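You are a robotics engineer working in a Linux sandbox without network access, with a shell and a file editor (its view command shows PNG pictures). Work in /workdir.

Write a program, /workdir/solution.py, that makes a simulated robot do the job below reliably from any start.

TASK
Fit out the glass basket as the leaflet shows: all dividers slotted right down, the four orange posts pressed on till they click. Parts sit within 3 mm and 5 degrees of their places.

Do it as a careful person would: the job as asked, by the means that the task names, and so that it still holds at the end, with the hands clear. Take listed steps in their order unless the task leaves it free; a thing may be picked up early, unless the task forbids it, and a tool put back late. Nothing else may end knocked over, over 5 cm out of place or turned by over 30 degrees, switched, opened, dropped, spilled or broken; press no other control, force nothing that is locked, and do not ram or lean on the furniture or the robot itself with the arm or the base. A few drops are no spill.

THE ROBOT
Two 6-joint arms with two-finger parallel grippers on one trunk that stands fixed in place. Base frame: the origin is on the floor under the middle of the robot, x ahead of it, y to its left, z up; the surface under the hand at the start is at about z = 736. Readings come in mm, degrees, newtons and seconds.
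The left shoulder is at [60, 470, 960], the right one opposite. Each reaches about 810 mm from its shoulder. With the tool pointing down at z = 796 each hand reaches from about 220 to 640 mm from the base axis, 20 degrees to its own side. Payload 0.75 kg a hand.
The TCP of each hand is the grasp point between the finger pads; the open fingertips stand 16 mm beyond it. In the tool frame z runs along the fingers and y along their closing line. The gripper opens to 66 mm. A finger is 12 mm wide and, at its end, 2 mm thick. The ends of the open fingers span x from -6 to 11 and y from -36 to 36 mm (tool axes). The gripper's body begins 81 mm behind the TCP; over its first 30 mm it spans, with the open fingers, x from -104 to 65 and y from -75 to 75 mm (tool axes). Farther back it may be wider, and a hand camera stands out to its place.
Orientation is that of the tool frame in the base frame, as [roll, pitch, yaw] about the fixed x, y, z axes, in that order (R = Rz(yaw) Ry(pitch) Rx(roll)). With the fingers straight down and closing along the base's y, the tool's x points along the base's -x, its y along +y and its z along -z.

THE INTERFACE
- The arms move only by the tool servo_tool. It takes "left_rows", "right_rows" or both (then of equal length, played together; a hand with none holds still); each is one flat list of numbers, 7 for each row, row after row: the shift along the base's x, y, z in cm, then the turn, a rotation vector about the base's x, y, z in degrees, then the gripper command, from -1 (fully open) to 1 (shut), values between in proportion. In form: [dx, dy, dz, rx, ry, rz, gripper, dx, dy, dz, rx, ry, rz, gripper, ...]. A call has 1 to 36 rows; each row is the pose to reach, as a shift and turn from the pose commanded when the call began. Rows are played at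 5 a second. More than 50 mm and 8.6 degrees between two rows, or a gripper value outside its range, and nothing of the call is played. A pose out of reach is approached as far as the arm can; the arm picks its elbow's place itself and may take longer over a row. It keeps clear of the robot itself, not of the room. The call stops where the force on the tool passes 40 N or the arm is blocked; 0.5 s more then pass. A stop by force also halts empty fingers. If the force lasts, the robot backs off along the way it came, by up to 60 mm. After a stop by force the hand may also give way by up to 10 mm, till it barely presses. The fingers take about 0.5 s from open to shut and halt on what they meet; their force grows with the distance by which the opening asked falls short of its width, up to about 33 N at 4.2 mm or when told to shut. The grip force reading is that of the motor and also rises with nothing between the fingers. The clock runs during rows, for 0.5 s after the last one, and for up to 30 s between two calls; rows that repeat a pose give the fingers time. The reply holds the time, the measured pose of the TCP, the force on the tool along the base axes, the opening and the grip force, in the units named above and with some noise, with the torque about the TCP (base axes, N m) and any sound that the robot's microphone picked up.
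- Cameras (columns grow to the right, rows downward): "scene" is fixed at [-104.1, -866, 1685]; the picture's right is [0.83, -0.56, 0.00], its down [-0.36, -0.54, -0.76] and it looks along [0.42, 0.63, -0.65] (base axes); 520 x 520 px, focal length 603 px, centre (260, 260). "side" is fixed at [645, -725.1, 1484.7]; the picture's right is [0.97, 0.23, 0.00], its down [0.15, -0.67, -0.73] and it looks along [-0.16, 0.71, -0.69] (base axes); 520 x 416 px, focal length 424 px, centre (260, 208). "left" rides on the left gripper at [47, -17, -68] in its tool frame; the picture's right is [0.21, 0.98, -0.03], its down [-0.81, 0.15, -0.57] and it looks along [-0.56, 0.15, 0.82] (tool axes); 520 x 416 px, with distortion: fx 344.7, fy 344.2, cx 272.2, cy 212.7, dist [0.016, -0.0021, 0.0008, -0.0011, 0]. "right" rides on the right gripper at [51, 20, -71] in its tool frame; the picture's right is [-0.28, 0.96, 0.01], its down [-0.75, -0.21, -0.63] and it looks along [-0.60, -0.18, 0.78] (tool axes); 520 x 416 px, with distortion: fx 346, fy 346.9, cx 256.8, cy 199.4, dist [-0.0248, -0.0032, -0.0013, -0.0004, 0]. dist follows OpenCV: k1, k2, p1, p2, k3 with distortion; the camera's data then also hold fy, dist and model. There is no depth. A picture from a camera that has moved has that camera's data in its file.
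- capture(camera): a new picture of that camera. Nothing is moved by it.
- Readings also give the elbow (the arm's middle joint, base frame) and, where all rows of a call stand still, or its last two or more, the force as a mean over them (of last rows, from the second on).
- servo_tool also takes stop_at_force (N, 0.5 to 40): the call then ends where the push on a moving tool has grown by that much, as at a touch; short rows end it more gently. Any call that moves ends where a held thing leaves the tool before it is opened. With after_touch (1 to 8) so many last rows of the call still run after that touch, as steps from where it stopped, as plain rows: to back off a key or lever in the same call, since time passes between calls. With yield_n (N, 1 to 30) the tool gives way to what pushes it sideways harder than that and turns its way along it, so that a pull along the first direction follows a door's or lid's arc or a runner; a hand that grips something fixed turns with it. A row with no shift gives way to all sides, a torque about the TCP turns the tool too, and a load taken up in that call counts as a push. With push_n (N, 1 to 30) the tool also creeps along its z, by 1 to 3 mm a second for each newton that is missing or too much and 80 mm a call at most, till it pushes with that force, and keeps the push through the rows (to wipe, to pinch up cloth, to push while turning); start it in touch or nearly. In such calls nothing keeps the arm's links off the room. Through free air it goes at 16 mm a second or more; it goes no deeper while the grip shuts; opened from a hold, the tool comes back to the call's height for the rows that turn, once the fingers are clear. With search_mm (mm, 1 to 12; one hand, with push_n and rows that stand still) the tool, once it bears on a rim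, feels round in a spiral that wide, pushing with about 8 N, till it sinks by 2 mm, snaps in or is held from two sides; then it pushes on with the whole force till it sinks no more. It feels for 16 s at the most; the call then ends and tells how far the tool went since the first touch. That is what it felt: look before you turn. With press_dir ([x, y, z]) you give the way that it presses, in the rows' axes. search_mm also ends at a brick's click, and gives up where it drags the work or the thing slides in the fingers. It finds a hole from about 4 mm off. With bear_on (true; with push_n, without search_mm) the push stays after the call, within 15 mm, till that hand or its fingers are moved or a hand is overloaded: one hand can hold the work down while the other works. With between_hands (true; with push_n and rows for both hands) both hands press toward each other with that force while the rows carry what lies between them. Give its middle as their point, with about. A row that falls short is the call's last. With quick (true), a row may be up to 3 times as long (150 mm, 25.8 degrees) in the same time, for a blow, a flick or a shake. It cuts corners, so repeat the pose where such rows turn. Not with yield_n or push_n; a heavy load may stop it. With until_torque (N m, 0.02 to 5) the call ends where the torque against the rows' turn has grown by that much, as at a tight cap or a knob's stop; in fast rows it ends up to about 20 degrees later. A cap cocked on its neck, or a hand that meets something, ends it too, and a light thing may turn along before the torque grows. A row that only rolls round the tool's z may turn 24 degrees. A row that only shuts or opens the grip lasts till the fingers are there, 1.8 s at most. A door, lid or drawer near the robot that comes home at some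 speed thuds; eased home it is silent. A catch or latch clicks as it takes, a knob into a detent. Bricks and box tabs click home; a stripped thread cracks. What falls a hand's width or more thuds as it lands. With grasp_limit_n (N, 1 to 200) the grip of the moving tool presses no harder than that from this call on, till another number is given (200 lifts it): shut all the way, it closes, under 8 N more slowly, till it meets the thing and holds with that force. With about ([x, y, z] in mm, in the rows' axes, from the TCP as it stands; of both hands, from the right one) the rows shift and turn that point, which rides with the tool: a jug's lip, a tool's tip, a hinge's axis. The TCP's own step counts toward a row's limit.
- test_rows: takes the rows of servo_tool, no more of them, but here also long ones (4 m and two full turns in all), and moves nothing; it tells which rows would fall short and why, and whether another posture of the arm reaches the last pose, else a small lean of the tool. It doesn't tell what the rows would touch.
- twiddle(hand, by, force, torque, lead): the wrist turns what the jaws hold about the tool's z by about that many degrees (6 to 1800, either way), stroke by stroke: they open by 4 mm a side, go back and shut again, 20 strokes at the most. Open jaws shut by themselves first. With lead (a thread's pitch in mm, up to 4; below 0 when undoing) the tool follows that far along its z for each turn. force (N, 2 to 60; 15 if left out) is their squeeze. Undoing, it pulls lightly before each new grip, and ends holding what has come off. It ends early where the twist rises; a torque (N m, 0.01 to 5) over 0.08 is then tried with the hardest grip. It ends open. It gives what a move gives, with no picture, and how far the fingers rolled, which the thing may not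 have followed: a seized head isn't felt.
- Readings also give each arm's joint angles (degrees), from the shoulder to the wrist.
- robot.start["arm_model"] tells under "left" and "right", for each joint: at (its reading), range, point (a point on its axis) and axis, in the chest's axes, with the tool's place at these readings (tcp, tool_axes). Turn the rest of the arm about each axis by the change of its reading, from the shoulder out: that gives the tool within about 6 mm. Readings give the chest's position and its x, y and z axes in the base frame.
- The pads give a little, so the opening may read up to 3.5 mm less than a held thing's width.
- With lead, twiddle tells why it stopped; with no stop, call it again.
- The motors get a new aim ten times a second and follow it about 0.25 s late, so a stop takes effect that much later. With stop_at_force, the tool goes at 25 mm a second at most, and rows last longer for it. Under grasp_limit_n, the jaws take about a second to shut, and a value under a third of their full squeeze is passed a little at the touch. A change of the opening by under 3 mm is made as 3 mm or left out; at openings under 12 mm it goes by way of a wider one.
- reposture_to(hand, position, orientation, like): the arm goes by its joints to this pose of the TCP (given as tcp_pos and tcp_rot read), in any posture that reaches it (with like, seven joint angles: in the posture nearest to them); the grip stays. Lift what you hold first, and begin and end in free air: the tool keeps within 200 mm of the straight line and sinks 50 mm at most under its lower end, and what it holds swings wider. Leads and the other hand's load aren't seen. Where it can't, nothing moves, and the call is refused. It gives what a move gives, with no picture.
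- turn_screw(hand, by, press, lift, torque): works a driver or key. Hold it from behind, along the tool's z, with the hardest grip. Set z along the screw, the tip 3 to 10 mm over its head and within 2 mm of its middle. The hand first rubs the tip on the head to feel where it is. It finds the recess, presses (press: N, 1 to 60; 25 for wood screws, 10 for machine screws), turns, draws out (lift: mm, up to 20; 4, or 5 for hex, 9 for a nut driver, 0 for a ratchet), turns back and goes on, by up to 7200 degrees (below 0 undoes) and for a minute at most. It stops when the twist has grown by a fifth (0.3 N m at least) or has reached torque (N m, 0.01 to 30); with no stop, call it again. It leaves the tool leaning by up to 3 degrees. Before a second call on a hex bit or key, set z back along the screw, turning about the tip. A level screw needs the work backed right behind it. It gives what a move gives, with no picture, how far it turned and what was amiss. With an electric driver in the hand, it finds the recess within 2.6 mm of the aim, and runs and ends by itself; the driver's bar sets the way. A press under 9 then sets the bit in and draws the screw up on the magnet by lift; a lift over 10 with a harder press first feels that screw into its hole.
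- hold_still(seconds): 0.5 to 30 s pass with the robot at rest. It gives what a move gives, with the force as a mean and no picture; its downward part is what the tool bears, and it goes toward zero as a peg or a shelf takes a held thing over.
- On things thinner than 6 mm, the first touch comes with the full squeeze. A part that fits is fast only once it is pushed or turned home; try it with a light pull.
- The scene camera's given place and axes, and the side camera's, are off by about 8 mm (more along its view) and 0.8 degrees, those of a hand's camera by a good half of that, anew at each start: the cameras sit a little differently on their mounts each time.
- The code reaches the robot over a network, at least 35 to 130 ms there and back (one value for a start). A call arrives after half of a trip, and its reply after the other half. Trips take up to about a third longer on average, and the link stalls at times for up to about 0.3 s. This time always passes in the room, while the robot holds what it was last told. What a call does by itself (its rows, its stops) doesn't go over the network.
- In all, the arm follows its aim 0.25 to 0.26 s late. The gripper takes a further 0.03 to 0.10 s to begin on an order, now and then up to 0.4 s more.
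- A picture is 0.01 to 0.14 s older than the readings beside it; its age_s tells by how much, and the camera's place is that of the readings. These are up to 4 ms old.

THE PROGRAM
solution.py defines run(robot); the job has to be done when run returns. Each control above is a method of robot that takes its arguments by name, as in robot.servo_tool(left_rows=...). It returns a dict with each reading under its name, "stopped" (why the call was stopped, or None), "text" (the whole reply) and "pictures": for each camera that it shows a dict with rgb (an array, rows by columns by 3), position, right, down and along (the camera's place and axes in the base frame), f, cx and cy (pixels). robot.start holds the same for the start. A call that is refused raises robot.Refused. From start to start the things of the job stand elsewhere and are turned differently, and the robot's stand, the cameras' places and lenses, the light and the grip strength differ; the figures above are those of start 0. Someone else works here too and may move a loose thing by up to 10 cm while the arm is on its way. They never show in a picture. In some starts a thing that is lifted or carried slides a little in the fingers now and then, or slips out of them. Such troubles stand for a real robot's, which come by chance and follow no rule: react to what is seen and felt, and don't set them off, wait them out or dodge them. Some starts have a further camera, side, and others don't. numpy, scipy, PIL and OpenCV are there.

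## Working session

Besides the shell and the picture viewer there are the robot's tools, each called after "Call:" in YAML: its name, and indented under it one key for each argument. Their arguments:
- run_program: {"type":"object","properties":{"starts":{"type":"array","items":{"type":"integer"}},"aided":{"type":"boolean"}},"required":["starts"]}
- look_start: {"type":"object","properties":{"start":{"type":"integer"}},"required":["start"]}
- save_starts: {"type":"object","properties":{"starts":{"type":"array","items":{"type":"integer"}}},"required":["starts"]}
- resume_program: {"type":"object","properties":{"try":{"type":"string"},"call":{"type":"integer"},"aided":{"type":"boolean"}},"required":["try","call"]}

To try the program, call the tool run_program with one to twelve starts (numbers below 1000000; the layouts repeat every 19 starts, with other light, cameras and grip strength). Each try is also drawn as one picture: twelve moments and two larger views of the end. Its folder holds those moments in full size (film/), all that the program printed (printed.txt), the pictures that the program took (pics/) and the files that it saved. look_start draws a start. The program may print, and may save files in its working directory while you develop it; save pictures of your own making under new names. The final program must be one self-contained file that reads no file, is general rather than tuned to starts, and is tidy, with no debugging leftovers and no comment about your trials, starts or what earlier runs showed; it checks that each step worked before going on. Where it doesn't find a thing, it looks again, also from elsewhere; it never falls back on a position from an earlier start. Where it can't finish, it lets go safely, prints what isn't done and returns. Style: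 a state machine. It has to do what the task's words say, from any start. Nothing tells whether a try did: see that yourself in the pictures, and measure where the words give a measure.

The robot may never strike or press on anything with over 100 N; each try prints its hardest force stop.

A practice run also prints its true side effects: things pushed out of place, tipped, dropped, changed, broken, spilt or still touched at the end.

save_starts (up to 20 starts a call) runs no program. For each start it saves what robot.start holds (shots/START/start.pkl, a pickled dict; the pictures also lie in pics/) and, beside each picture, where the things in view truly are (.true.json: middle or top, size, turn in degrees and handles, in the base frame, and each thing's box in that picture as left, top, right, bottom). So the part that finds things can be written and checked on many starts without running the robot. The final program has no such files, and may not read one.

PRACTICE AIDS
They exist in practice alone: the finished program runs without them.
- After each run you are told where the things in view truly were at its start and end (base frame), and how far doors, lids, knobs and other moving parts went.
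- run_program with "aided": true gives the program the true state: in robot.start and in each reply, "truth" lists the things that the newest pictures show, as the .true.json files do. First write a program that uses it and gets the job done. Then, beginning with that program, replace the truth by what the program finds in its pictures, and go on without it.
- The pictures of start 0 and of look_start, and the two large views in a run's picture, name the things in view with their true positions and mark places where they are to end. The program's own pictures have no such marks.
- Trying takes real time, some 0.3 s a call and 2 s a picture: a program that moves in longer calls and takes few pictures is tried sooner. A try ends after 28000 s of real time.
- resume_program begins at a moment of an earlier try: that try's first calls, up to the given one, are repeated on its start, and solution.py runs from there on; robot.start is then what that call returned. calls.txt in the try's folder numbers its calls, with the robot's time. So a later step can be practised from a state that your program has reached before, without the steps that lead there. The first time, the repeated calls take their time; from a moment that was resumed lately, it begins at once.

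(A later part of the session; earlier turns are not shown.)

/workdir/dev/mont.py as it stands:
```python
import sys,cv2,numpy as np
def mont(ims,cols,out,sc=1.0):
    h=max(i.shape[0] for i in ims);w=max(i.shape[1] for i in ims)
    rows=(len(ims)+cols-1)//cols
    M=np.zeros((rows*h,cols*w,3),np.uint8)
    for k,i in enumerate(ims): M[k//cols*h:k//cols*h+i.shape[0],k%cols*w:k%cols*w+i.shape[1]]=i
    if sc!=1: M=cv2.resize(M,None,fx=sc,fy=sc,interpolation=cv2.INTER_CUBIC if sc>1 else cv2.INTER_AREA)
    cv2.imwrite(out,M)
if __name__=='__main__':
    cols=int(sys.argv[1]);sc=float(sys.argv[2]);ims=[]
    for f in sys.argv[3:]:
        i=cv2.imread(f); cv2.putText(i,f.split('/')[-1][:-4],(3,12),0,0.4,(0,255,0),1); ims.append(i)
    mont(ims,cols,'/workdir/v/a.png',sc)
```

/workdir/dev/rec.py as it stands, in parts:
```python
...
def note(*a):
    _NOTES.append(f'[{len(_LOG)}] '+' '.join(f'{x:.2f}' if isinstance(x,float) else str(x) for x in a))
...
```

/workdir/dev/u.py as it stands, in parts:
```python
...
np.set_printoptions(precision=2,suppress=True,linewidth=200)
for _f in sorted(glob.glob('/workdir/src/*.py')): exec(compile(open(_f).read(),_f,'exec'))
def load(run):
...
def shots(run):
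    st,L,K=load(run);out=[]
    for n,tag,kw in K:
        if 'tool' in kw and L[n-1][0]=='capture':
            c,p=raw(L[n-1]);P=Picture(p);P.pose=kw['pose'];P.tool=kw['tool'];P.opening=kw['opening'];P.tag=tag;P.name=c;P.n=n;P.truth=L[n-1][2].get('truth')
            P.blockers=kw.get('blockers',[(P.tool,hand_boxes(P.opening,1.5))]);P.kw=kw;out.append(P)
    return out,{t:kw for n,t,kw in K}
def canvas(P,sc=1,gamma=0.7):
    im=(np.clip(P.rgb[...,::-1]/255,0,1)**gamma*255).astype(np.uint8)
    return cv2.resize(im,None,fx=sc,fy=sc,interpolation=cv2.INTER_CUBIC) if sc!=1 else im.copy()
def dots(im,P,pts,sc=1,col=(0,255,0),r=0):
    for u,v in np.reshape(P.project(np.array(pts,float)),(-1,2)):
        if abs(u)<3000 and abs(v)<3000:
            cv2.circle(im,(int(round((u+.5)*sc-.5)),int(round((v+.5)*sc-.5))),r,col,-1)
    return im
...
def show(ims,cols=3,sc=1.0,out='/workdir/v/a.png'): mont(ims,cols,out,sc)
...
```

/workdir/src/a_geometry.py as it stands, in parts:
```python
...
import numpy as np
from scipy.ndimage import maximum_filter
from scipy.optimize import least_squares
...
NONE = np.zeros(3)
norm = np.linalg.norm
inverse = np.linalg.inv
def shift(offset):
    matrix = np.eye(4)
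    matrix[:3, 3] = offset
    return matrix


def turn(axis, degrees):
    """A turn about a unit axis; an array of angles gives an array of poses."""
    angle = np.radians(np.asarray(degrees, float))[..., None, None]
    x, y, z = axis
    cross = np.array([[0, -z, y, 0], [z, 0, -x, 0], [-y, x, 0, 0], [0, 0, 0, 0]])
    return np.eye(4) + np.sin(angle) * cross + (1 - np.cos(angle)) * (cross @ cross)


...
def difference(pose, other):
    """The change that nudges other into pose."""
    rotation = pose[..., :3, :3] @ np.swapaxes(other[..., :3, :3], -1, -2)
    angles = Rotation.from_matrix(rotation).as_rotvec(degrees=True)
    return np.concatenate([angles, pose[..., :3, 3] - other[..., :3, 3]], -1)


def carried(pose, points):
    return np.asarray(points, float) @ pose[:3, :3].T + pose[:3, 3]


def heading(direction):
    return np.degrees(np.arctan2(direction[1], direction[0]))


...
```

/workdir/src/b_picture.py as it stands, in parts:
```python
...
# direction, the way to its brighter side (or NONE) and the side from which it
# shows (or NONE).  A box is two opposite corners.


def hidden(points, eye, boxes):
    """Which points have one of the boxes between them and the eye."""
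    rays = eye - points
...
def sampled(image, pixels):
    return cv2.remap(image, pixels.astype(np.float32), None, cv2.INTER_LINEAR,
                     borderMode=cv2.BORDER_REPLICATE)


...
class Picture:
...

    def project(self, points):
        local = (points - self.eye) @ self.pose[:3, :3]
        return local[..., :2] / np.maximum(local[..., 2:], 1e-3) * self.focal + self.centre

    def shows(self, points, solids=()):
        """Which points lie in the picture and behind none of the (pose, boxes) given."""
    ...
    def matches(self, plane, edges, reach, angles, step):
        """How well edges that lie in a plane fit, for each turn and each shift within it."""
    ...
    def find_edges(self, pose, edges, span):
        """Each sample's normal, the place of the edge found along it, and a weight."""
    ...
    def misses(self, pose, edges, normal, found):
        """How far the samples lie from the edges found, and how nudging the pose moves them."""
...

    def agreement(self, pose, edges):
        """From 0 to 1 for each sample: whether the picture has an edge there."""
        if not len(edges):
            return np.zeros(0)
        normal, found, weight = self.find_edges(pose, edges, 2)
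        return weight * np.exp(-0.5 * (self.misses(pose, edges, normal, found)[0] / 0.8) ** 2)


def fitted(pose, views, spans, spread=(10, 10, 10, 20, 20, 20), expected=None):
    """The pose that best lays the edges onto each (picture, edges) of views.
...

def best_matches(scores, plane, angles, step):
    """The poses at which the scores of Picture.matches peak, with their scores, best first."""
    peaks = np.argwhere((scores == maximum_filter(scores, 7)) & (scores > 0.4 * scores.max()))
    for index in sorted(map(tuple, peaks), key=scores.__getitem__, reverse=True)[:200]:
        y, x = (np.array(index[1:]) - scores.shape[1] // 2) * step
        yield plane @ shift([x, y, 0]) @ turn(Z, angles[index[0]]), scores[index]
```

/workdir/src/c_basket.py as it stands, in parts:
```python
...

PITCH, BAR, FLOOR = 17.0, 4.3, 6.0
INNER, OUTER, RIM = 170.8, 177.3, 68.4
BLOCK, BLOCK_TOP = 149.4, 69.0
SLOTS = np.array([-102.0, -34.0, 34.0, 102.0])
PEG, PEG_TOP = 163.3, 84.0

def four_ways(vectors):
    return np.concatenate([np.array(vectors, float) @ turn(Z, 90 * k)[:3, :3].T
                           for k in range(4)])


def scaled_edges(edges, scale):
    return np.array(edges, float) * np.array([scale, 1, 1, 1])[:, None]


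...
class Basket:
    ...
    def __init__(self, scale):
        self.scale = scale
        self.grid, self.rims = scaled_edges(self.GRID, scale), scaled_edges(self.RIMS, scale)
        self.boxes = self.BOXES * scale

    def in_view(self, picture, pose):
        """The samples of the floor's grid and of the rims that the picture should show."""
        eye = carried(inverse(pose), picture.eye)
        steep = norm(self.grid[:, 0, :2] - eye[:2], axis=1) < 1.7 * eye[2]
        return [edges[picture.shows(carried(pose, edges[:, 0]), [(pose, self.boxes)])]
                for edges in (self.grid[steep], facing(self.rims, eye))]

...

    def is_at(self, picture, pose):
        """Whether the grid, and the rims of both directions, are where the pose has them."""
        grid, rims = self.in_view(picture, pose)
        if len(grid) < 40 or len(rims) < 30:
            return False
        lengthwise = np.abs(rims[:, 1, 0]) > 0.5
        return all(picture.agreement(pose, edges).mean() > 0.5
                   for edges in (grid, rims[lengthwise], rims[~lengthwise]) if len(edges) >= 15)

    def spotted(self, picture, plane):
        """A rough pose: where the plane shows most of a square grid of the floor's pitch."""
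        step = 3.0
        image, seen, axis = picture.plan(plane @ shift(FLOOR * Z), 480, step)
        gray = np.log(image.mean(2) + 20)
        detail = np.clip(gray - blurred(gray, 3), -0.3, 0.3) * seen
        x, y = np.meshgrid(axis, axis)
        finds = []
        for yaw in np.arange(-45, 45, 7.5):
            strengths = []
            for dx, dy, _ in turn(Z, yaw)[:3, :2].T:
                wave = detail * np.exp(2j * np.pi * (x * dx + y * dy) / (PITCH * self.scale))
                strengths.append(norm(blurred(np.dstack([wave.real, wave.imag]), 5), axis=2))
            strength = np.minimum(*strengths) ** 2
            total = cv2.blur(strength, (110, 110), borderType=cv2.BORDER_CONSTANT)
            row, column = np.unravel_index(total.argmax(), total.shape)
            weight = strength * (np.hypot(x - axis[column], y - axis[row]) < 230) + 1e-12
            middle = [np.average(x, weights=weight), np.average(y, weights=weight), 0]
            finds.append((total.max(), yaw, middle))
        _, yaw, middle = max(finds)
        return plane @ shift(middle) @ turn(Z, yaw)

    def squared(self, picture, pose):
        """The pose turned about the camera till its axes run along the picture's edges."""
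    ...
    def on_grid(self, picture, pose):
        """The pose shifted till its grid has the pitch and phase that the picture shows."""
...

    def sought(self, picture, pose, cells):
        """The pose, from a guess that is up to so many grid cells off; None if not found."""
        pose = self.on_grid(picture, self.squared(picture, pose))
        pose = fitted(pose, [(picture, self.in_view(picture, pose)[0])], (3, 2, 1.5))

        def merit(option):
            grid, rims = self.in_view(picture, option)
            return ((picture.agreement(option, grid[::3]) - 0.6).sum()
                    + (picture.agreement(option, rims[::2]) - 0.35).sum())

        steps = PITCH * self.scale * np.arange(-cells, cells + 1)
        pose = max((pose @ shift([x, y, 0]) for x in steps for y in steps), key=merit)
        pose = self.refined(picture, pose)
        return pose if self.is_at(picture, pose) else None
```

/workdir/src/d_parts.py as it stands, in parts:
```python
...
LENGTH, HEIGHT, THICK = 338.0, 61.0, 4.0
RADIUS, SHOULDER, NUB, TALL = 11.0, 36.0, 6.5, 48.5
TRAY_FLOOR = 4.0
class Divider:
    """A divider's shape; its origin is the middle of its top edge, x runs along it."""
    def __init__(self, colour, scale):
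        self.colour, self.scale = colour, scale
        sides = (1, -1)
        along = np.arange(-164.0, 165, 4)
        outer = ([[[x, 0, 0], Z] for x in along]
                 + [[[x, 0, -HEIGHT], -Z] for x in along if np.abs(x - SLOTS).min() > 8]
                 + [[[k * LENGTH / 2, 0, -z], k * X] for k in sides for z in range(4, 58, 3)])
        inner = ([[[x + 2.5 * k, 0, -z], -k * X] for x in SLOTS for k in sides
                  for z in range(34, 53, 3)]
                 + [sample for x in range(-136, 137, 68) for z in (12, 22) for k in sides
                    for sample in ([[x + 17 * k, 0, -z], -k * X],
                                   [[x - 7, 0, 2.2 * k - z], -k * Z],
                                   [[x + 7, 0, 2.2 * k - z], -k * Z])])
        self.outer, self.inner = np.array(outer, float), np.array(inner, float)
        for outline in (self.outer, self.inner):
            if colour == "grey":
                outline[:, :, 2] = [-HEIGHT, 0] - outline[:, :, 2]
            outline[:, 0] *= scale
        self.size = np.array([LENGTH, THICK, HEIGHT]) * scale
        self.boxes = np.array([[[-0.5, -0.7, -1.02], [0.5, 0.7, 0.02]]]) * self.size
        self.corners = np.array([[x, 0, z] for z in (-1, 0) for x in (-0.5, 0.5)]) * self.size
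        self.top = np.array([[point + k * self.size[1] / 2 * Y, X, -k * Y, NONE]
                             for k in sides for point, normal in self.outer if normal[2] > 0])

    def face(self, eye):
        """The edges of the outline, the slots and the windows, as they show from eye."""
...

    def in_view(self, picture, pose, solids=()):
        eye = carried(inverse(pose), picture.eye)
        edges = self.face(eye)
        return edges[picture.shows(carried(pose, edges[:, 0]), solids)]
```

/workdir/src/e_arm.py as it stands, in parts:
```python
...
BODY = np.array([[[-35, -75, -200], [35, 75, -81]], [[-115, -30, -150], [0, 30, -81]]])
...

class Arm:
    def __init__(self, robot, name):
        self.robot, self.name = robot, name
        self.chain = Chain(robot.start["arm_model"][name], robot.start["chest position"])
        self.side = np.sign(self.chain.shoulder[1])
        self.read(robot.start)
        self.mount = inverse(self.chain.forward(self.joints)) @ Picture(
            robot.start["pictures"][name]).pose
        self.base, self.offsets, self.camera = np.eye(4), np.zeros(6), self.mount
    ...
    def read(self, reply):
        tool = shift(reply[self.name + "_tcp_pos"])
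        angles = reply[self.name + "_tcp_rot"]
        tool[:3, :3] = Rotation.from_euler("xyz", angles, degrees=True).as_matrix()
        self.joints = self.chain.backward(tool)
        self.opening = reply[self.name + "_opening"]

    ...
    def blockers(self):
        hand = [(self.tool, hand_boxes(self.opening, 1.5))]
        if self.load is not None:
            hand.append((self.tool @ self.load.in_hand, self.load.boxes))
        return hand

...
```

View /workdir/v/a.png

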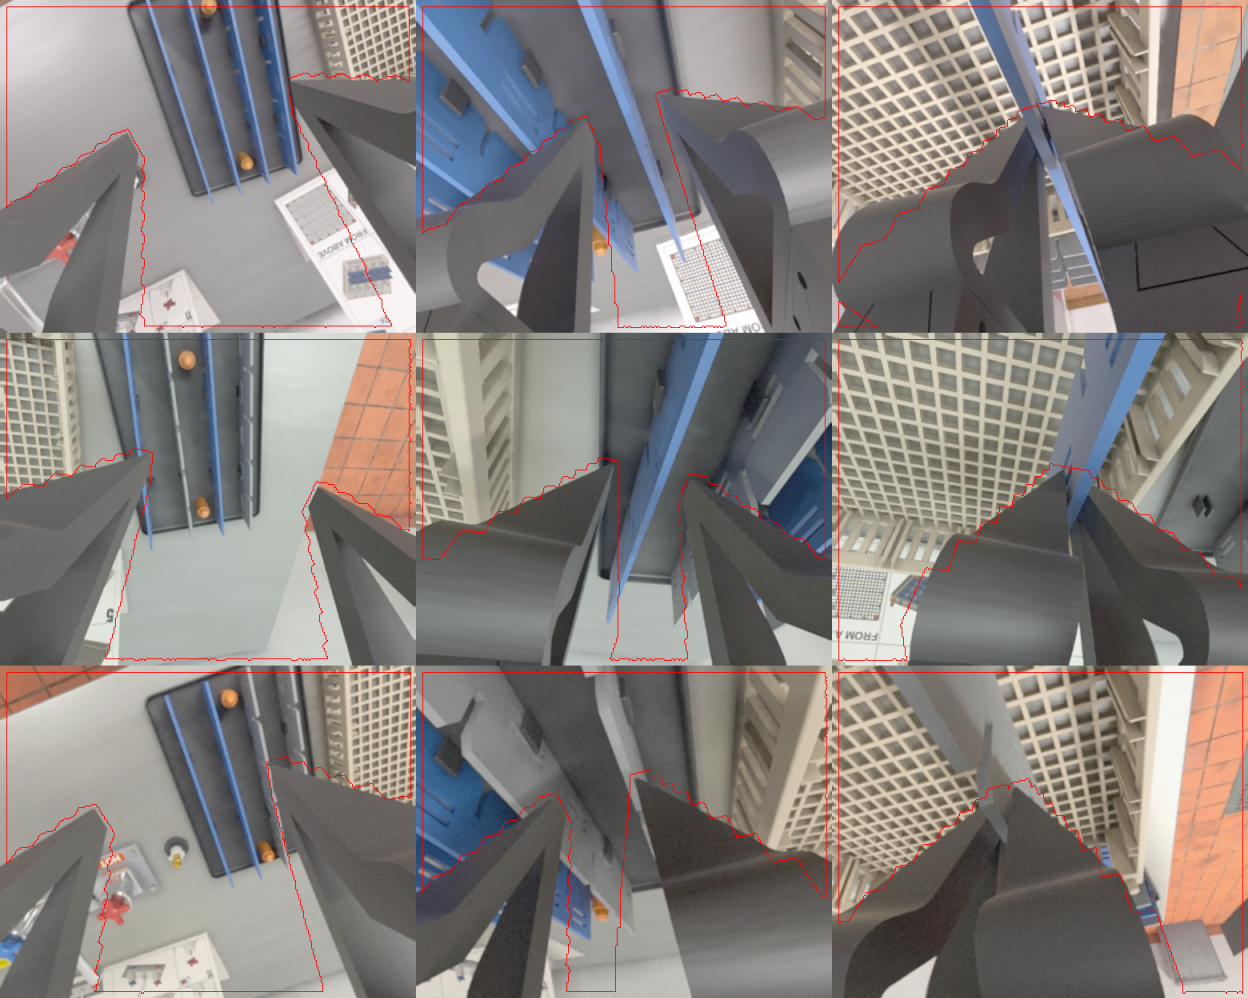

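View /workdir/v/b.png

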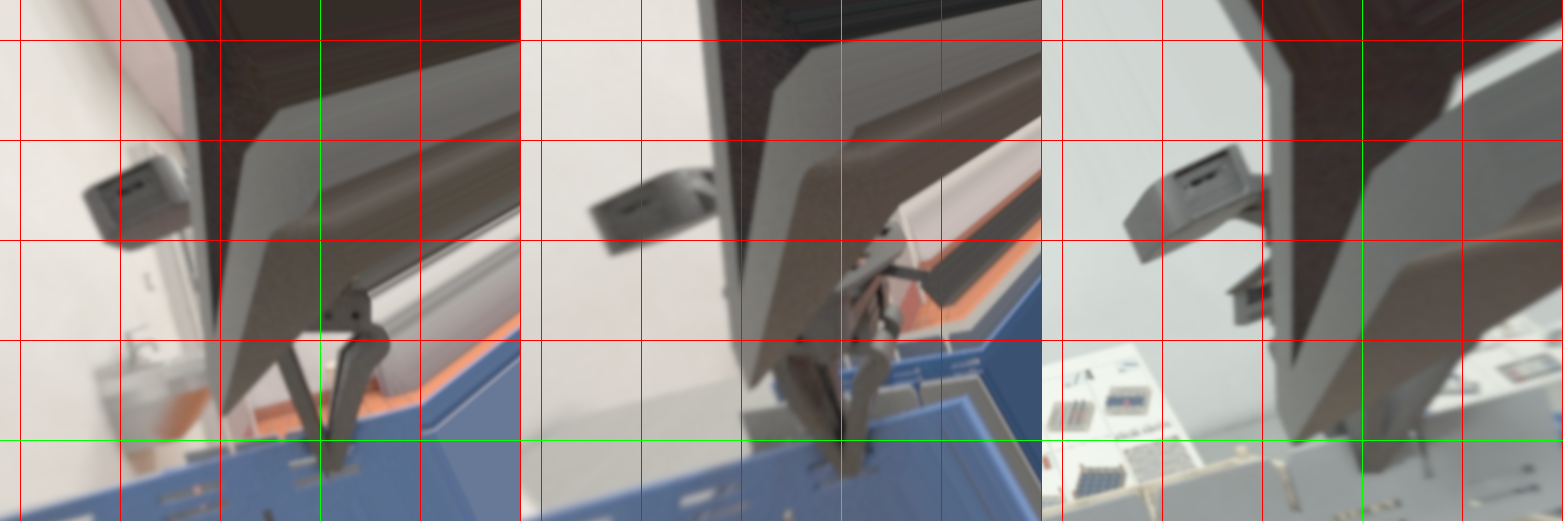

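```bash
cd /workdir && python3 - <<'EOF'
s=open('src/c_basket.py').read()
s=s.replace('''PITCH, BAR, FLOOR = 17.0, 4.3, 6.0
INNER, OUTER, RIM = 170.8, 177.3, 68.4
BLOCK, BLOCK_TOP = 149.4, 69.0''','''PITCH, BAR, FLOOR = 17.0, 4.3, 7.5
INNER, OUTER, RIM = 170.8, 177.3, 69.9
BLOCK, BLOCK_TOP = 149.4, 70.5''').replace('PEG, PEG_TOP = 163.3, 84.0','PEG, PEG_TOP = 163.4, 86.3')
s=s.replace('''        self.boxes = self.BOXES * scale
''','''        self.boxes = self.BOXES * scale
        self.contents = []
''')
s=s.replace('''        return [edges[picture.shows(carried(pose, edges[:, 0]), [(pose, self.boxes)])]
''','''        solids = [(pose, self.boxes), *((pose @ seat, boxes) for seat, boxes in self.contents)]
        return [edges[picture.shows(carried(pose, edges[:, 0]), solids)]
''')
a=s.index('    def sought(')
s=s[:a]+'''    def sought(self, picture, pose):
        """The empty basket's pose, from a guess that may be tilted and far off; or None."""
        pose = self.on_grid(picture, self.squared(picture, pose))
        pose = fitted(pose, [(picture, self.in_view(picture, pose)[0])], (3, 2, 1.5))

        def merit(option):
            grid, rims = self.in_view(picture, option)
            return ((picture.agreement(option, grid[::3]) - 0.6).sum()
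                    + (picture.agreement(option, rims[::2]) - 0.35).sum())

        for axis, cells in ((X, 8), (Y, 8), (X, 3), (Y, 3)):
            steps = PITCH * self.scale * np.arange(-cells, cells + 1)
            pose = max((pose @ shift(step * axis) for step in steps), key=merit)
        pose = self.refined(picture, pose)
        return pose if self.is_at([picture], pose) else None

    def followed(self, pictures, pose):
        """The pose after it may have slid on the table; None if the pictures do not tell."""
        def guesses():
            yield pose
            plane, angles = pose @ shift(RIM * self.scale * Z), np.arange(-30, 30, 0.75)
            scores = sum(picture.matches(plane, self.rims[self.rims[:, 2].any(1)][::3], 130,
                                         angles, 2) for picture in pictures)
            for match, _ in itertools.islice(best_matches(scores, plane, angles, 2), 6):
                yield match @ inverse(plane) @ pose

        for guess in guesses():
            for spans in ((5, 3), (2, 1.5)):
                views = [(p, np.concatenate(self.in_view(p, guess))) for p in pictures]
                guess = fitted(guess, views, spans, ON_TABLE)
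            if self.is_at(pictures, fitted(guess, views, (2, 1.5), (0.2, 0.2, 0.2, 1, 1, 1))):
                return guess
        return None


'''
a=s.index('    def is_at(');b=s.index('    def spotted')
s=s[:a]+'''    def is_at(self, pictures, pose):
        """Whether the grid, and the rims of both directions, are where the pose has them."""
        groups = []
        for picture in pictures:
            grid, rims = self.in_view(picture, pose)
            lengthwise = np.abs(rims[:, 1, 0]) > 0.5
            groups.append([picture.agreement(pose, edges)
                           for edges in (grid, rims[lengthwise], rims[~lengthwise])])
        groups = [np.concatenate(group) for group in zip(*groups)]
        note('is_at', [(len(g), round(float(g.mean()), 2)) for g in groups if len(g)])
        return (len(groups[1]) + len(groups[2]) >= 30
                and all(group.mean() > 0.5 for group in groups if len(group) >= 15))

'''+s[b:]
open('src/c_basket.py','w').write(s)

s=open('src/b_picture.py').read()
s=s.replace('''# shows (or NONE).  A box is two opposite corners.

''','''# shows (or NONE).  A box is two opposite corners.

ON_TABLE = (1e-3, 1e-3, 10, 20, 20, 1e-3)

''')
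s=s.replace('''    def project(self, points):''','''    @functools.cached_property
    def orange(self):
        """The same picture, the brighter the more orange it is: about 50 to 80 on a post."""
        red, _, blue = np.moveaxis(self.rgb, 2, 0)
        tinted = copy.copy(self)
        tinted.gray = np.maximum(100 * (red - blue) / (red + blue + 20), 0)
        tinted.rgb = np.dstack([np.minimum(tinted.gray, 55)] * 3)
        return tinted

    def colours(self, points):
        return sampled(self.rgb, self.project(points)[None])[0]

    def ray(self, pixel):
        return self.pose[:3, :3] @ np.r_[(pixel - self.centre) / self.focal, 1]

    def project(self, points):''')
s=s.replace('''def best_matches(''','''def agreement(pose, views):
    """The share of all the views' samples that lie on an edge."""
    scores = np.concatenate([picture.agreement(pose, edges) for picture, edges in views])
    return scores.sum() / (len(scores) + 3)


def best_matches(''')
open('src/b_picture.py','w').write(s)

s=open('src/e_arm.py').read()
a=s.index('BODY = ');b=s.index('class Arm')
s=s[:a]+'''BODY = np.array([[[-65, -75, -200], [50, 75, -65]], [[-115, -30, -150], [0, 30, -90]]])


def hand_boxes(opening, margin):
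    """The fingers, as slices that thicken from the tips, their knuckles and the body."""
    finger = np.array([[[-4 - 0.36 * back, 0, 8 - back],
                        [10 + 0.17 * back, 5 + 0.4 * back, 16 - back]]
                       for back in range(0, 80, 8)] + [[[10, 0, -62], [32, 34, -38]]])
    finger += opening / 2 * Y + [[-margin], [margin]]
    return np.concatenate([finger, finger * [1, -1, 1], BODY])


'''+s[b:]
open('src/e_arm.py','w').write(s)

s=open('src/d_parts.py').read()
a=s.index('    def in_view(')
s=s[:a]+'''    def views(self, pictures, pose, solids=()):
        """For each picture the top's edges if it looks down on them, else the face's."""
        views = []
        for picture in pictures:
            eye = carried(inverse(pose), picture.eye)
            edges = self.top if abs(eye[1]) < 0.6 * eye[2] else self.face(eye)
            views.append((picture, edges[picture.shows(carried(pose, edges[:, 0]), solids)]))
        return views

    def centred(self, pictures, pose, reach):
        """The pose slid lengthwise to where the top's colour breaks off at ends and slots."""
        along = np.arange(-190 - reach, 191 + reach, 1.0)
        points = carried(pose, np.outer(along, X))
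        top = np.abs(along) < self.size[0] / 2
        if self.colour == "grey":
            top &= np.abs(along[:, None] / self.scale - SLOTS).min(1) > 6
        pattern = np.diff(top.astype(float))[reach:-reach]
        breaks = np.zeros(len(along) - 1)
        for picture in pictures:
            seen, shades = picture.shows(points), np.log(picture.colours(points) + 25)
            if (seen & top).sum() > 40:
                unlike = np.tanh(norm(shades - np.median(shades[seen & top], 0), axis=1) / 0.5)
                breaks -= np.diff(unlike) * (seen[1:] & seen[:-1])
        fit = np.correlate(gaussian_filter1d(breaks, 2), pattern)
        return pose @ shift((fit.argmax() - reach) * X) if fit.max() > 0.03 else pose

    def followed(self, pictures):
        """Its pose if it still stands where it stood, else None."""
        pose = fitted(self.pose, self.views(pictures, self.pose), (8, 5, 3, 2),
                      (1e-3, 1e-3, 3, 1e-3, 10, 0.1))
        pose = self.centred(pictures, pose, 25)
        score = agreement(pose, self.views(pictures, pose))
        note('divider followed', score, difference(pose, self.pose))
        return pose if score > 0.5 else None


def standing_dividers(pictures, table, scale):
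    """The dividers that stand in a tray near table's origin, roughly along its x."""
    plain = Divider("blue", scale)
    plane, angles = table @ shift((TRAY_FLOOR + HEIGHT) * scale * Z), np.arange(-42, 42, 0.6)
    scores = sum(picture.matches(plane, plain.top[::2], 190, angles, 1.5) for picture in pictures)
    found = []
    for pose, _ in best_matches(scores, plane, angles, 1.5):
        gaps = [carried(inverse(other.pose) @ pose, plain.top[:, 0])[:, 1] for other in found]
        if any(np.abs(gap).min() < 3 for gap in gaps):
            continue
        views = plain.views(pictures, pose)
        tops = [picture.colours(carried(pose, edges[:, 0] * X)) for picture, edges in views
                if len(edges) > 20]
        if len(tops) < 2:
            continue
        red, _, blue = np.median(np.concatenate(tops), 0)
        part = Divider("blue" if blue > 1.5 * red else "grey", scale)
        pose = fitted(pose, views, (2, 1.5), (1e-3, 0.1, 3, 1e-3, 5, 0.3))
        part.pose = part.centred(pictures, pose, 45)
        score = agreement(part.pose, part.views(pictures, part.pose))
        if score > 0.3: note('divider', part.colour, round(blue / red, 2), part.pose[:3, 3], heading(pose[:3, 0]), score)
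        if score > 0.5:
            found.append(part)
    return found


class Post:
    """A post's shape; its origin is the middle of its foot, z runs up along it."""

    colour = "orange"

    def __init__(self, scale):
        self.scale, self.pose, self.in_hand = scale, None, None
        self.boxes = np.array([[[-12, -12, 0], [12, 12, TALL]]]) * scale
        self.corners = four_ways([[RADIUS, 0, 0], [NUB, 0, TALL]]) * scale

    def outline(self, eye):
        """The edges of its silhouette from eye."""
        eye = eye / self.scale
        edges = []
        for radius, low, high in ((RADIUS, 0, SHOULDER), (NUB, SHOULDER, TALL - 1)):
            graze = np.degrees(np.arccos(radius / max(norm(eye[:2]), radius)))
            for out in turn(Z, heading(eye) + np.array([graze, -graze]))[:, :3, 0]:
                edges += [[radius * out + z * Z, Z, -out, NONE]
                          for z in np.arange(low + 2, high - 1, 2) if graze > 60]
            for out in turn(Z, np.arange(0, 360, 120 / radius))[:, :3, 0]:
                for z, end in ((low, -Z), (high, Z)):
                    way = eye - radius * out - z * Z
                    if (way @ out > 0) != (way @ end > 0):
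                        edges.append([eye - way, np.cross(Z, out), -out - end, NONE])
        edges = np.array(edges)
        rays = eye - edges[:, 0]
        lines = edges[:, 0] + np.arange(-50, 50)[:, None, None] * rays / norm(eye)
        width = np.where(lines[..., 2] < SHOULDER, RADIUS, NUB) - 0.3
        inside = (norm(lines[..., :2], axis=2) < width) & (abs(lines[..., 2] - 24) < 24)
        return scaled_edges(edges[~inside.any(0)], self.scale)

    def views(self, pictures, pose, solids=()):
        outlines = [self.outline(carried(inverse(pose), picture.eye)) for picture in pictures]
        return [(picture.orange, edges[picture.shows(carried(pose, edges[:, 0]), solids)])
                for picture, edges in zip(pictures, outlines)]

    def refined(self, pictures, guess, spread, solids=()):
        """The pose near guess that fits best, and how well."""
        pose = guess
        for spans in ((14, 10), (7, 5), (3,)):
            pose = fitted(pose, self.views(pictures, pose, solids), spans, spread, guess)
        tinted = self.views(pictures, pose, solids)
        plain = [(picture, edges * [[1], [1], [0], [1]])
                 for picture, (_, edges) in zip(pictures, tinted)]
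        pose = fitted(pose, plain, (2, 1.5), spread, guess)
        return pose, agreement(pose, tinted, 2)


def orange_spots(picture, height):
    """The points at a height under which the picture has an orange patch of a post's size."""
    red, green, _ = np.moveaxis(picture.rgb, 2, 0)
    mask = (picture.orange.gray > 38) & (green < 0.72 * red) & (green > 0.25 * red)
    _, _, sizes, middles = cv2.connectedComponentsWithStats(mask.astype(np.uint8))
    for area, middle in zip(sizes[1:, cv2.CC_STAT_AREA], middles[1:]):
        ray = picture.ray(middle)
        depth = (height - picture.eye[2]) / ray[2]
        if 0 < depth < 700 and 200 < area * depth ** 2 / picture.focal.prod() < 1600:
            yield picture.eye + depth * ray


def standing_posts(pictures, table, scale):
    """The posts that stand on the table or in a tray."""
    found = []
    for picture in pictures:
        for spot in orange_spots(picture, table[2, 3] + 27):
            if all(norm(spot[:2] - other.pose[:2, 3]) > 20 for other in found):
                part = Post(scale)
                part.pose, score = part.refined(pictures, shift(spot - 23 * Z),
                                                (1e-3, 1e-3, 1e-3, 20, 20, 0.3))
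                note('post', part.pose[:3, 3] - table[2, 3] * Z, score)
                if score > 0.55:
                    found.append(part)
    return found


'''
s=s.replace('self.colour, self.scale = colour, scale','self.colour, self.scale, self.pose, self.in_hand = colour, scale, None, None')
open('src/d_parts.py','w').write(s)
s=open('src/a_geometry.py').read()
s=s.replace('import maximum_filter','import gaussian_filter1d, maximum_filter')
open('src/a_geometry.py','w').write(s)
s=open('src/b_picture.py').read()
s=s.replace('''    def agreement(self, pose, edges):''','''    def agreement(self, pose, edges, slack=1):''').replace('''self.find_edges(pose, edges, 2)
        return weight * np.exp(-0.5 * (self.misses(pose, edges, normal, found)[0] / 0.8) ** 2)''','''self.find_edges(pose, edges, 2 * slack)
        return weight * np.exp(-0.8 * (self.misses(pose, edges, normal, found)[0] / slack) ** 2)''')
s=s.replace('def agreement(pose, views):','def agreement(pose, views, slack=1):').replace('[picture.agreement(pose, edges) for picture, edges in views]','[picture.agreement(pose, edges, slack) for picture, edges in views]')
open('src/b_picture.py','w').write(s)
EOF
sed -i 's/^for _f in sorted/def note(*a): print(*[f"{x:.2f}" if isinstance(x,(float,np.floating)) else x for x in a])\ndef keep(*a,**k): pass\nfor _f in sorted/' dev/u.py
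cat > t7.py <<'EOF'
exec(open('dev/u.py').read())
ims=[]
for run,name in(('007_start9','right'),('007_start0','left'),('007_start0','right')):
    S,K=shots(run);k=K['basket']['scale'];B=K['basket']['pose']@shift(-1.5*Z);side=1 if name=='left' else -1
    V=[P for P in S if P.name==name and P.tag=='tray'];N=[P for P in S if P.name==name and P.tag=='near'];t=time.time()
    for P in V+N: P.blockers.append((B,np.array([[[-185,-185,0],[185,185,72]]])*k))
    F=standing_dividers(V+N[1:],B@shift([0,350*side,0]),k);print(time.time()-t)
    G=standing_posts(V+N[1:],B,k);print(time.time()-t)
    for P in V+N[1:]:
        im=canvas(P)
        for d in F: dots(im,P,carried(d.pose,d.top[:,0]*[1,0,1]),col=(0,0,255));dots(im,P,carried(d.pose,d.corners[2:]),col=(0,255,0),r=1)
        for g in G: dots(im,P,carried(g.pose,g.views([P],g.pose)[0][1][:,0]))
        ims.append(im)
show(ims,4,.8)
EOF
python3 t7.py
```

```text
1.488715648651123
post [ 373.98 -187.17    4.  ] 0.00
post [ 621.65 -197.82    4.  ] 0.00
post [ 664.55 -559.48    4.  ] 0.00
post [ 620.89 -198.59    4.  ] 0.00
post [ 679.43 -570.57    4.  ] 0.00
post [ 373.03 -194.13    4.  ] 0.00
post [ 629.74 -203.94    4.  ] 0.00
post [ 373.45 -190.51    4.  ] 0.00
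post [ 621.01 -198.82    4.  ] 0.00
1.8353002071380615
divider blue 2.41 [507.23 414.18 801.3 ] 15.50 0.87
divider grey 1.08 [520.64 361.09 801.35] 14.95 0.92
divider blue 2.64 [425.02 282.71 801.31] 10.27 0.92
divider grey 1.06 [493.17 466.85 801.34] 14.91 0.85
divider grey 0.79 [505.59 206.24 801.29] 1.40 0.44
divider grey 0.79 [505.09 206.24 801.32] 1.38 0.44
divider grey 0.79 [505.59 206.22 801.24] 1.50 0.44
divider grey 0.79 [505.09 206.25 801.32] 1.41 0.44
divider grey 0.79 [505.09 206.24 801.31] 1.38 0.43
divider grey 0.79 [437.6  204.63 801.33] 1.39 0.43
divider grey 0.79 [578.55 208.4  801.23] 1.68 0.44
divider grey 0.79 [370.12 203.03 801.36] 1.37 0.45
divider grey 0.79 [505.59 206.29 801.34] 1.38 0.43
divider grey 0.79 [370.62 203.06 801.35] 1.36 0.47
divider grey 0.79 [370.62 202.99 801.31] 1.36 0.47
divider grey 0.79 [505.59 206.21 801.3 ] 1.42 0.44
divider grey 0.79 [437.62 204.3  801.23] 1.51 0.43
divider grey 0.79 [437.6  204.15 801.23] 1.82 0.42
divider grey 0.79 [437.6  204.17 801.23] 1.78 0.42
divider grey 0.79 [437.1  204.05 801.24] 1.84 0.42
divider grey 0.79 [437.6  204.25 801.23] 1.71 0.43
divider grey 0.79 [578.54 208.48 801.22] 1.72 0.43
divider grey 0.79 [437.12 204.41 801.27] 1.45 0.45
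divider grey 0.79 [437.1  204.18 801.17] 1.71 0.44
divider grey 0.79 [578.04 208.48 801.26] 1.73 0.45
divider grey 0.79 [578.54 208.58 801.23] 1.82 0.42
divider grey 0.79 [437.6  204.01 801.28] 1.88 0.41
divider grey 0.79 [578.05 208.38 801.22] 1.70 0.45
divider grey 0.79 [437.62 204.33 801.33] 1.35 0.43
divider grey 0.80 [436.56 205.14 801.47] 0.41 0.33
divider grey 0.79 [437.61 203.9  801.33] 1.94 0.39
2.3275957107543945
post [400.41 355.78   4.16] 0.55
post [636.32 421.53   4.  ] 0.00
post [663.23 662.59   4.  ] 0.00
post [641.86 922.03   4.  ] 0.00
post [364.91 654.19   3.99] 0.34
post [400.41 355.78   4.16] 0.55
post [636.66 420.47   4.  ] 0.00
post [563.78 741.71   4.  ] 0.03
post [680.8  741.52   4.  ] 0.00
post [292.99 421.79   4.  ] 0.15
post [289.75 460.64   4.  ] 0.17
post [286.92 491.97   4.  ] 0.22
post [400.41 355.78   4.16] 0.54
post [457.94 625.37   4.  ] 0.03
post [545.28 671.45   4.  ] 0.15
post [644.91 431.38   4.  ] 0.00
post [400.41 355.78   4.16] 0.55
post [625.52 416.66   4.  ] 0.00
3.142716646194458
divider blue 2.89 [ 587.08 -314.58  800.66] 2.80 0.74
divider blue 2.54 [ 589.49 -369.49  800.83] 2.75 0.64
divider grey 1.00 [ 584.66 -259.57  800.97] 2.35 0.84
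1.7800650596618652
post [ 376.12 -579.77    4.  ] 0.28
post [ 448.28 -294.02    4.06] 0.48
post [ 728.97 -281.45    3.99] 0.70
post [ 448.26 -294.03    4.07] 0.48
post [ 764.24 -620.46    3.98] 0.28
post [ 366.57 -466.54    4.03] 0.49
post [ 448.28 -294.02    4.07] 0.48
post [ 812.08 -756.3     4.  ] 0.00
post [ 448.25 -294.04    4.07] 0.47
2.232309341430664
```

View /workdir/v/a.png

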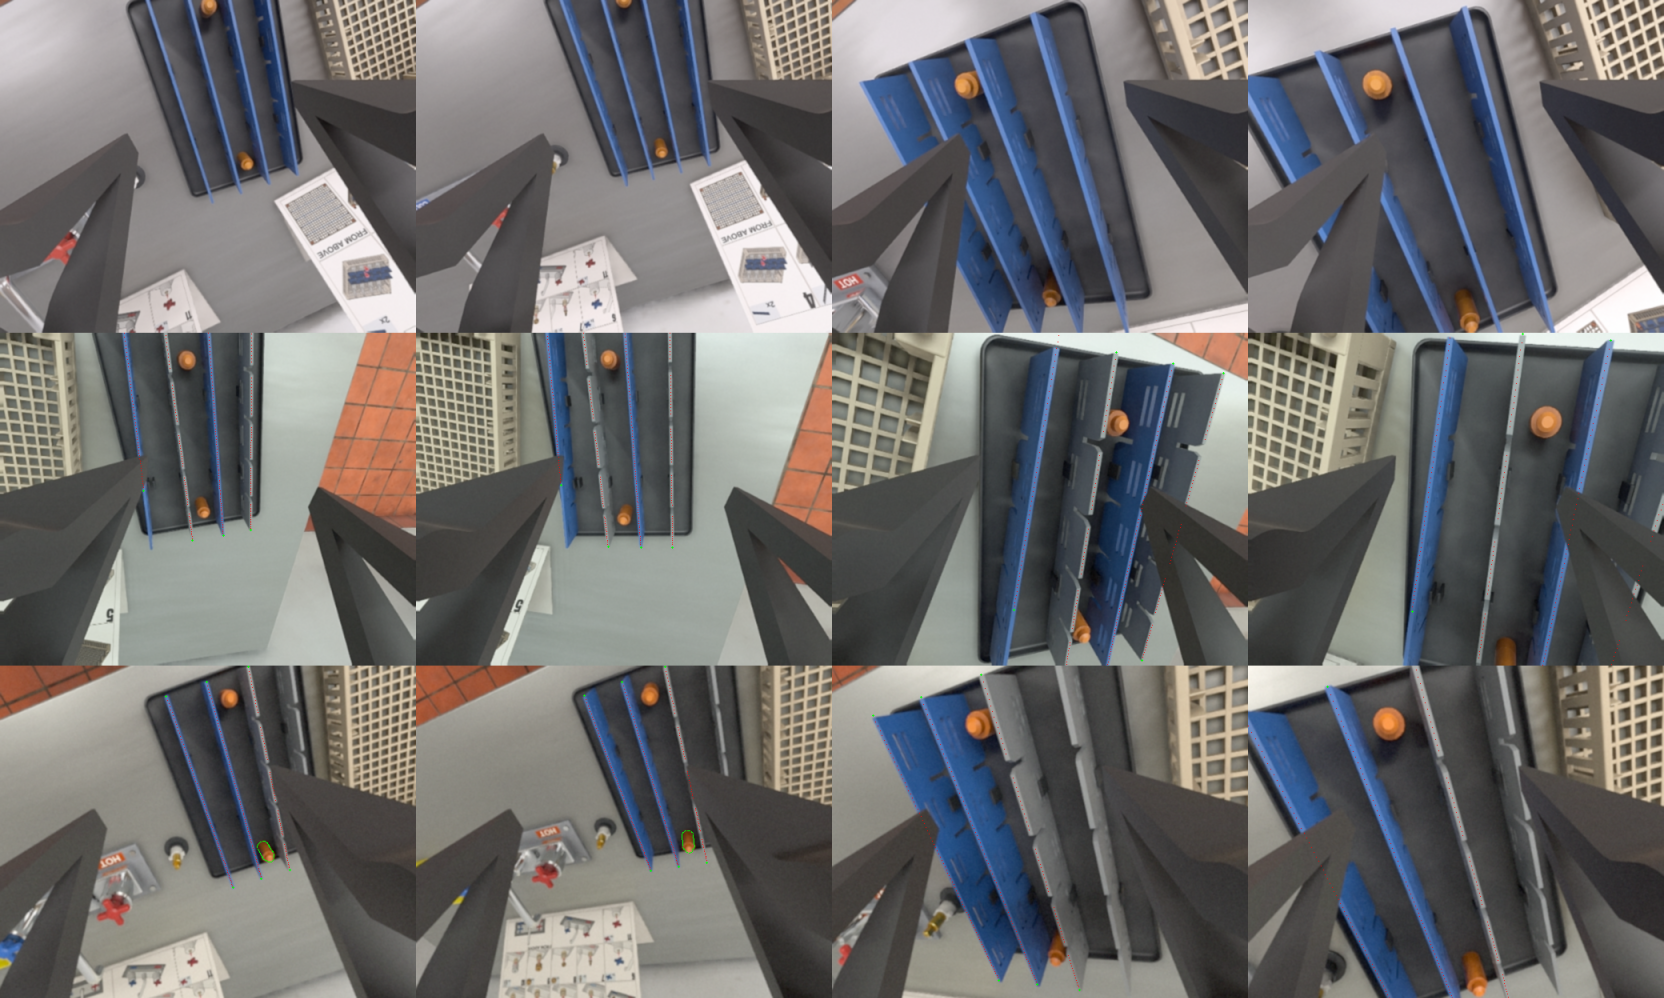

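```bash
cd /workdir && python3 - <<'EOF'
s=open('src/e_arm.py').read()
s=s.replace('''def hand_boxes(opening, margin):
    """The fingers, as slices that thicken from the tips, their knuckles and the body."""''','''def finger_boxes(opening):
    """The fingers, as slices that thicken from the tips, and their knuckles."""''').replace('[[-margin], [margin]]','[[-1], [1]]').replace('finger * [1, -1, 1], BODY])','finger * [1, -1, 1]])')
open('src/e_arm.py','w').write(s)
EOF
sed -i 's/hand_boxes(P.opening,1.5)/finger_boxes(P.opening)/' dev/u.py; python3 t7.py | uniq | cut -c1-70 | paste - - | head -60
```

```text
divider blue 2.28 [ 504.12 -169.35  794.91] -1.95 0.90	divider blue 2.32 [ 504.91 -118.03  795.  ] -1.95 0.89
divider blue 2.38 [ 501.78 -220.62  794.73] -1.95 0.83	divider blue 2.29 [ 499.99 -272.02  794.67] -1.94 0.85
1.781217098236084	post [ 374.   -190.19    4.08] 0.51
post [ 621.66 -198.77    4.09] 0.67	post [ 664.55 -559.48    4.  ] 0.00
post [ 679.43 -570.57    4.  ] 0.00	post [ 374.04 -190.18    4.09] 0.51
post [ 374.02 -190.18    4.09] 0.51	2.0689737796783447
divider grey 1.07 [521.25 361.28 801.29] 14.95 0.92	divider blue 2.55 [507.23 414.18 801.22] 15.50 0.82
divider blue 2.86 [539.38 303.51 801.27] 10.30 0.87	divider grey 1.06 [493.16 466.89 801.33] 14.92 0.78
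1.8196280002593994	post [400.41 355.78   4.16] 0.55
post [636.87 420.66   4.08] 0.68	post [668.94 682.02   4.  ] 0.47
post [634.56 918.62   4.  ] 0.19	post [364.91 654.19   3.99] 0.34
post [400.41 355.78   4.16] 0.55	post [566.49 741.48   4.  ] 0.15
post [680.8  741.52   4.  ] 0.00	post [292.99 421.79   4.  ] 0.15
post [289.75 460.64   4.  ] 0.17	post [286.92 491.97   4.  ] 0.22
post [400.41 355.78   4.16] 0.54	post [457.94 625.37   4.  ] 0.02
post [546.18 671.51   3.99] 0.14	post [400.41 355.78   4.16] 0.55
2.5337157249450684	divider blue 2.84 [ 586.58 -314.56  800.57] 2.83 0.72
divider blue 2.75 [ 590.01 -369.3   800.77] 2.84 0.64	divider grey 1.00 [ 584.66 -259.63  800.78] 2.32 0.81
divider grey 0.99 [ 581.73 -204.9   800.62] 2.39 0.80	1.8000540733337402
post [ 376.12 -579.77    4.  ] 0.28	post [ 448.28 -294.02    4.06] 0.48
post [ 728.78 -281.27    3.83] 0.69	post [ 448.26 -294.03    4.07] 0.48
post [ 764.28 -620.66    3.98] 0.28	post [ 366.57 -466.54    4.03] 0.49
post [ 448.28 -294.02    4.07] 0.48	post [ 812.08 -756.3     4.  ] 0.00
post [ 448.25 -294.04    4.07] 0.47	2.2677950859069824
```

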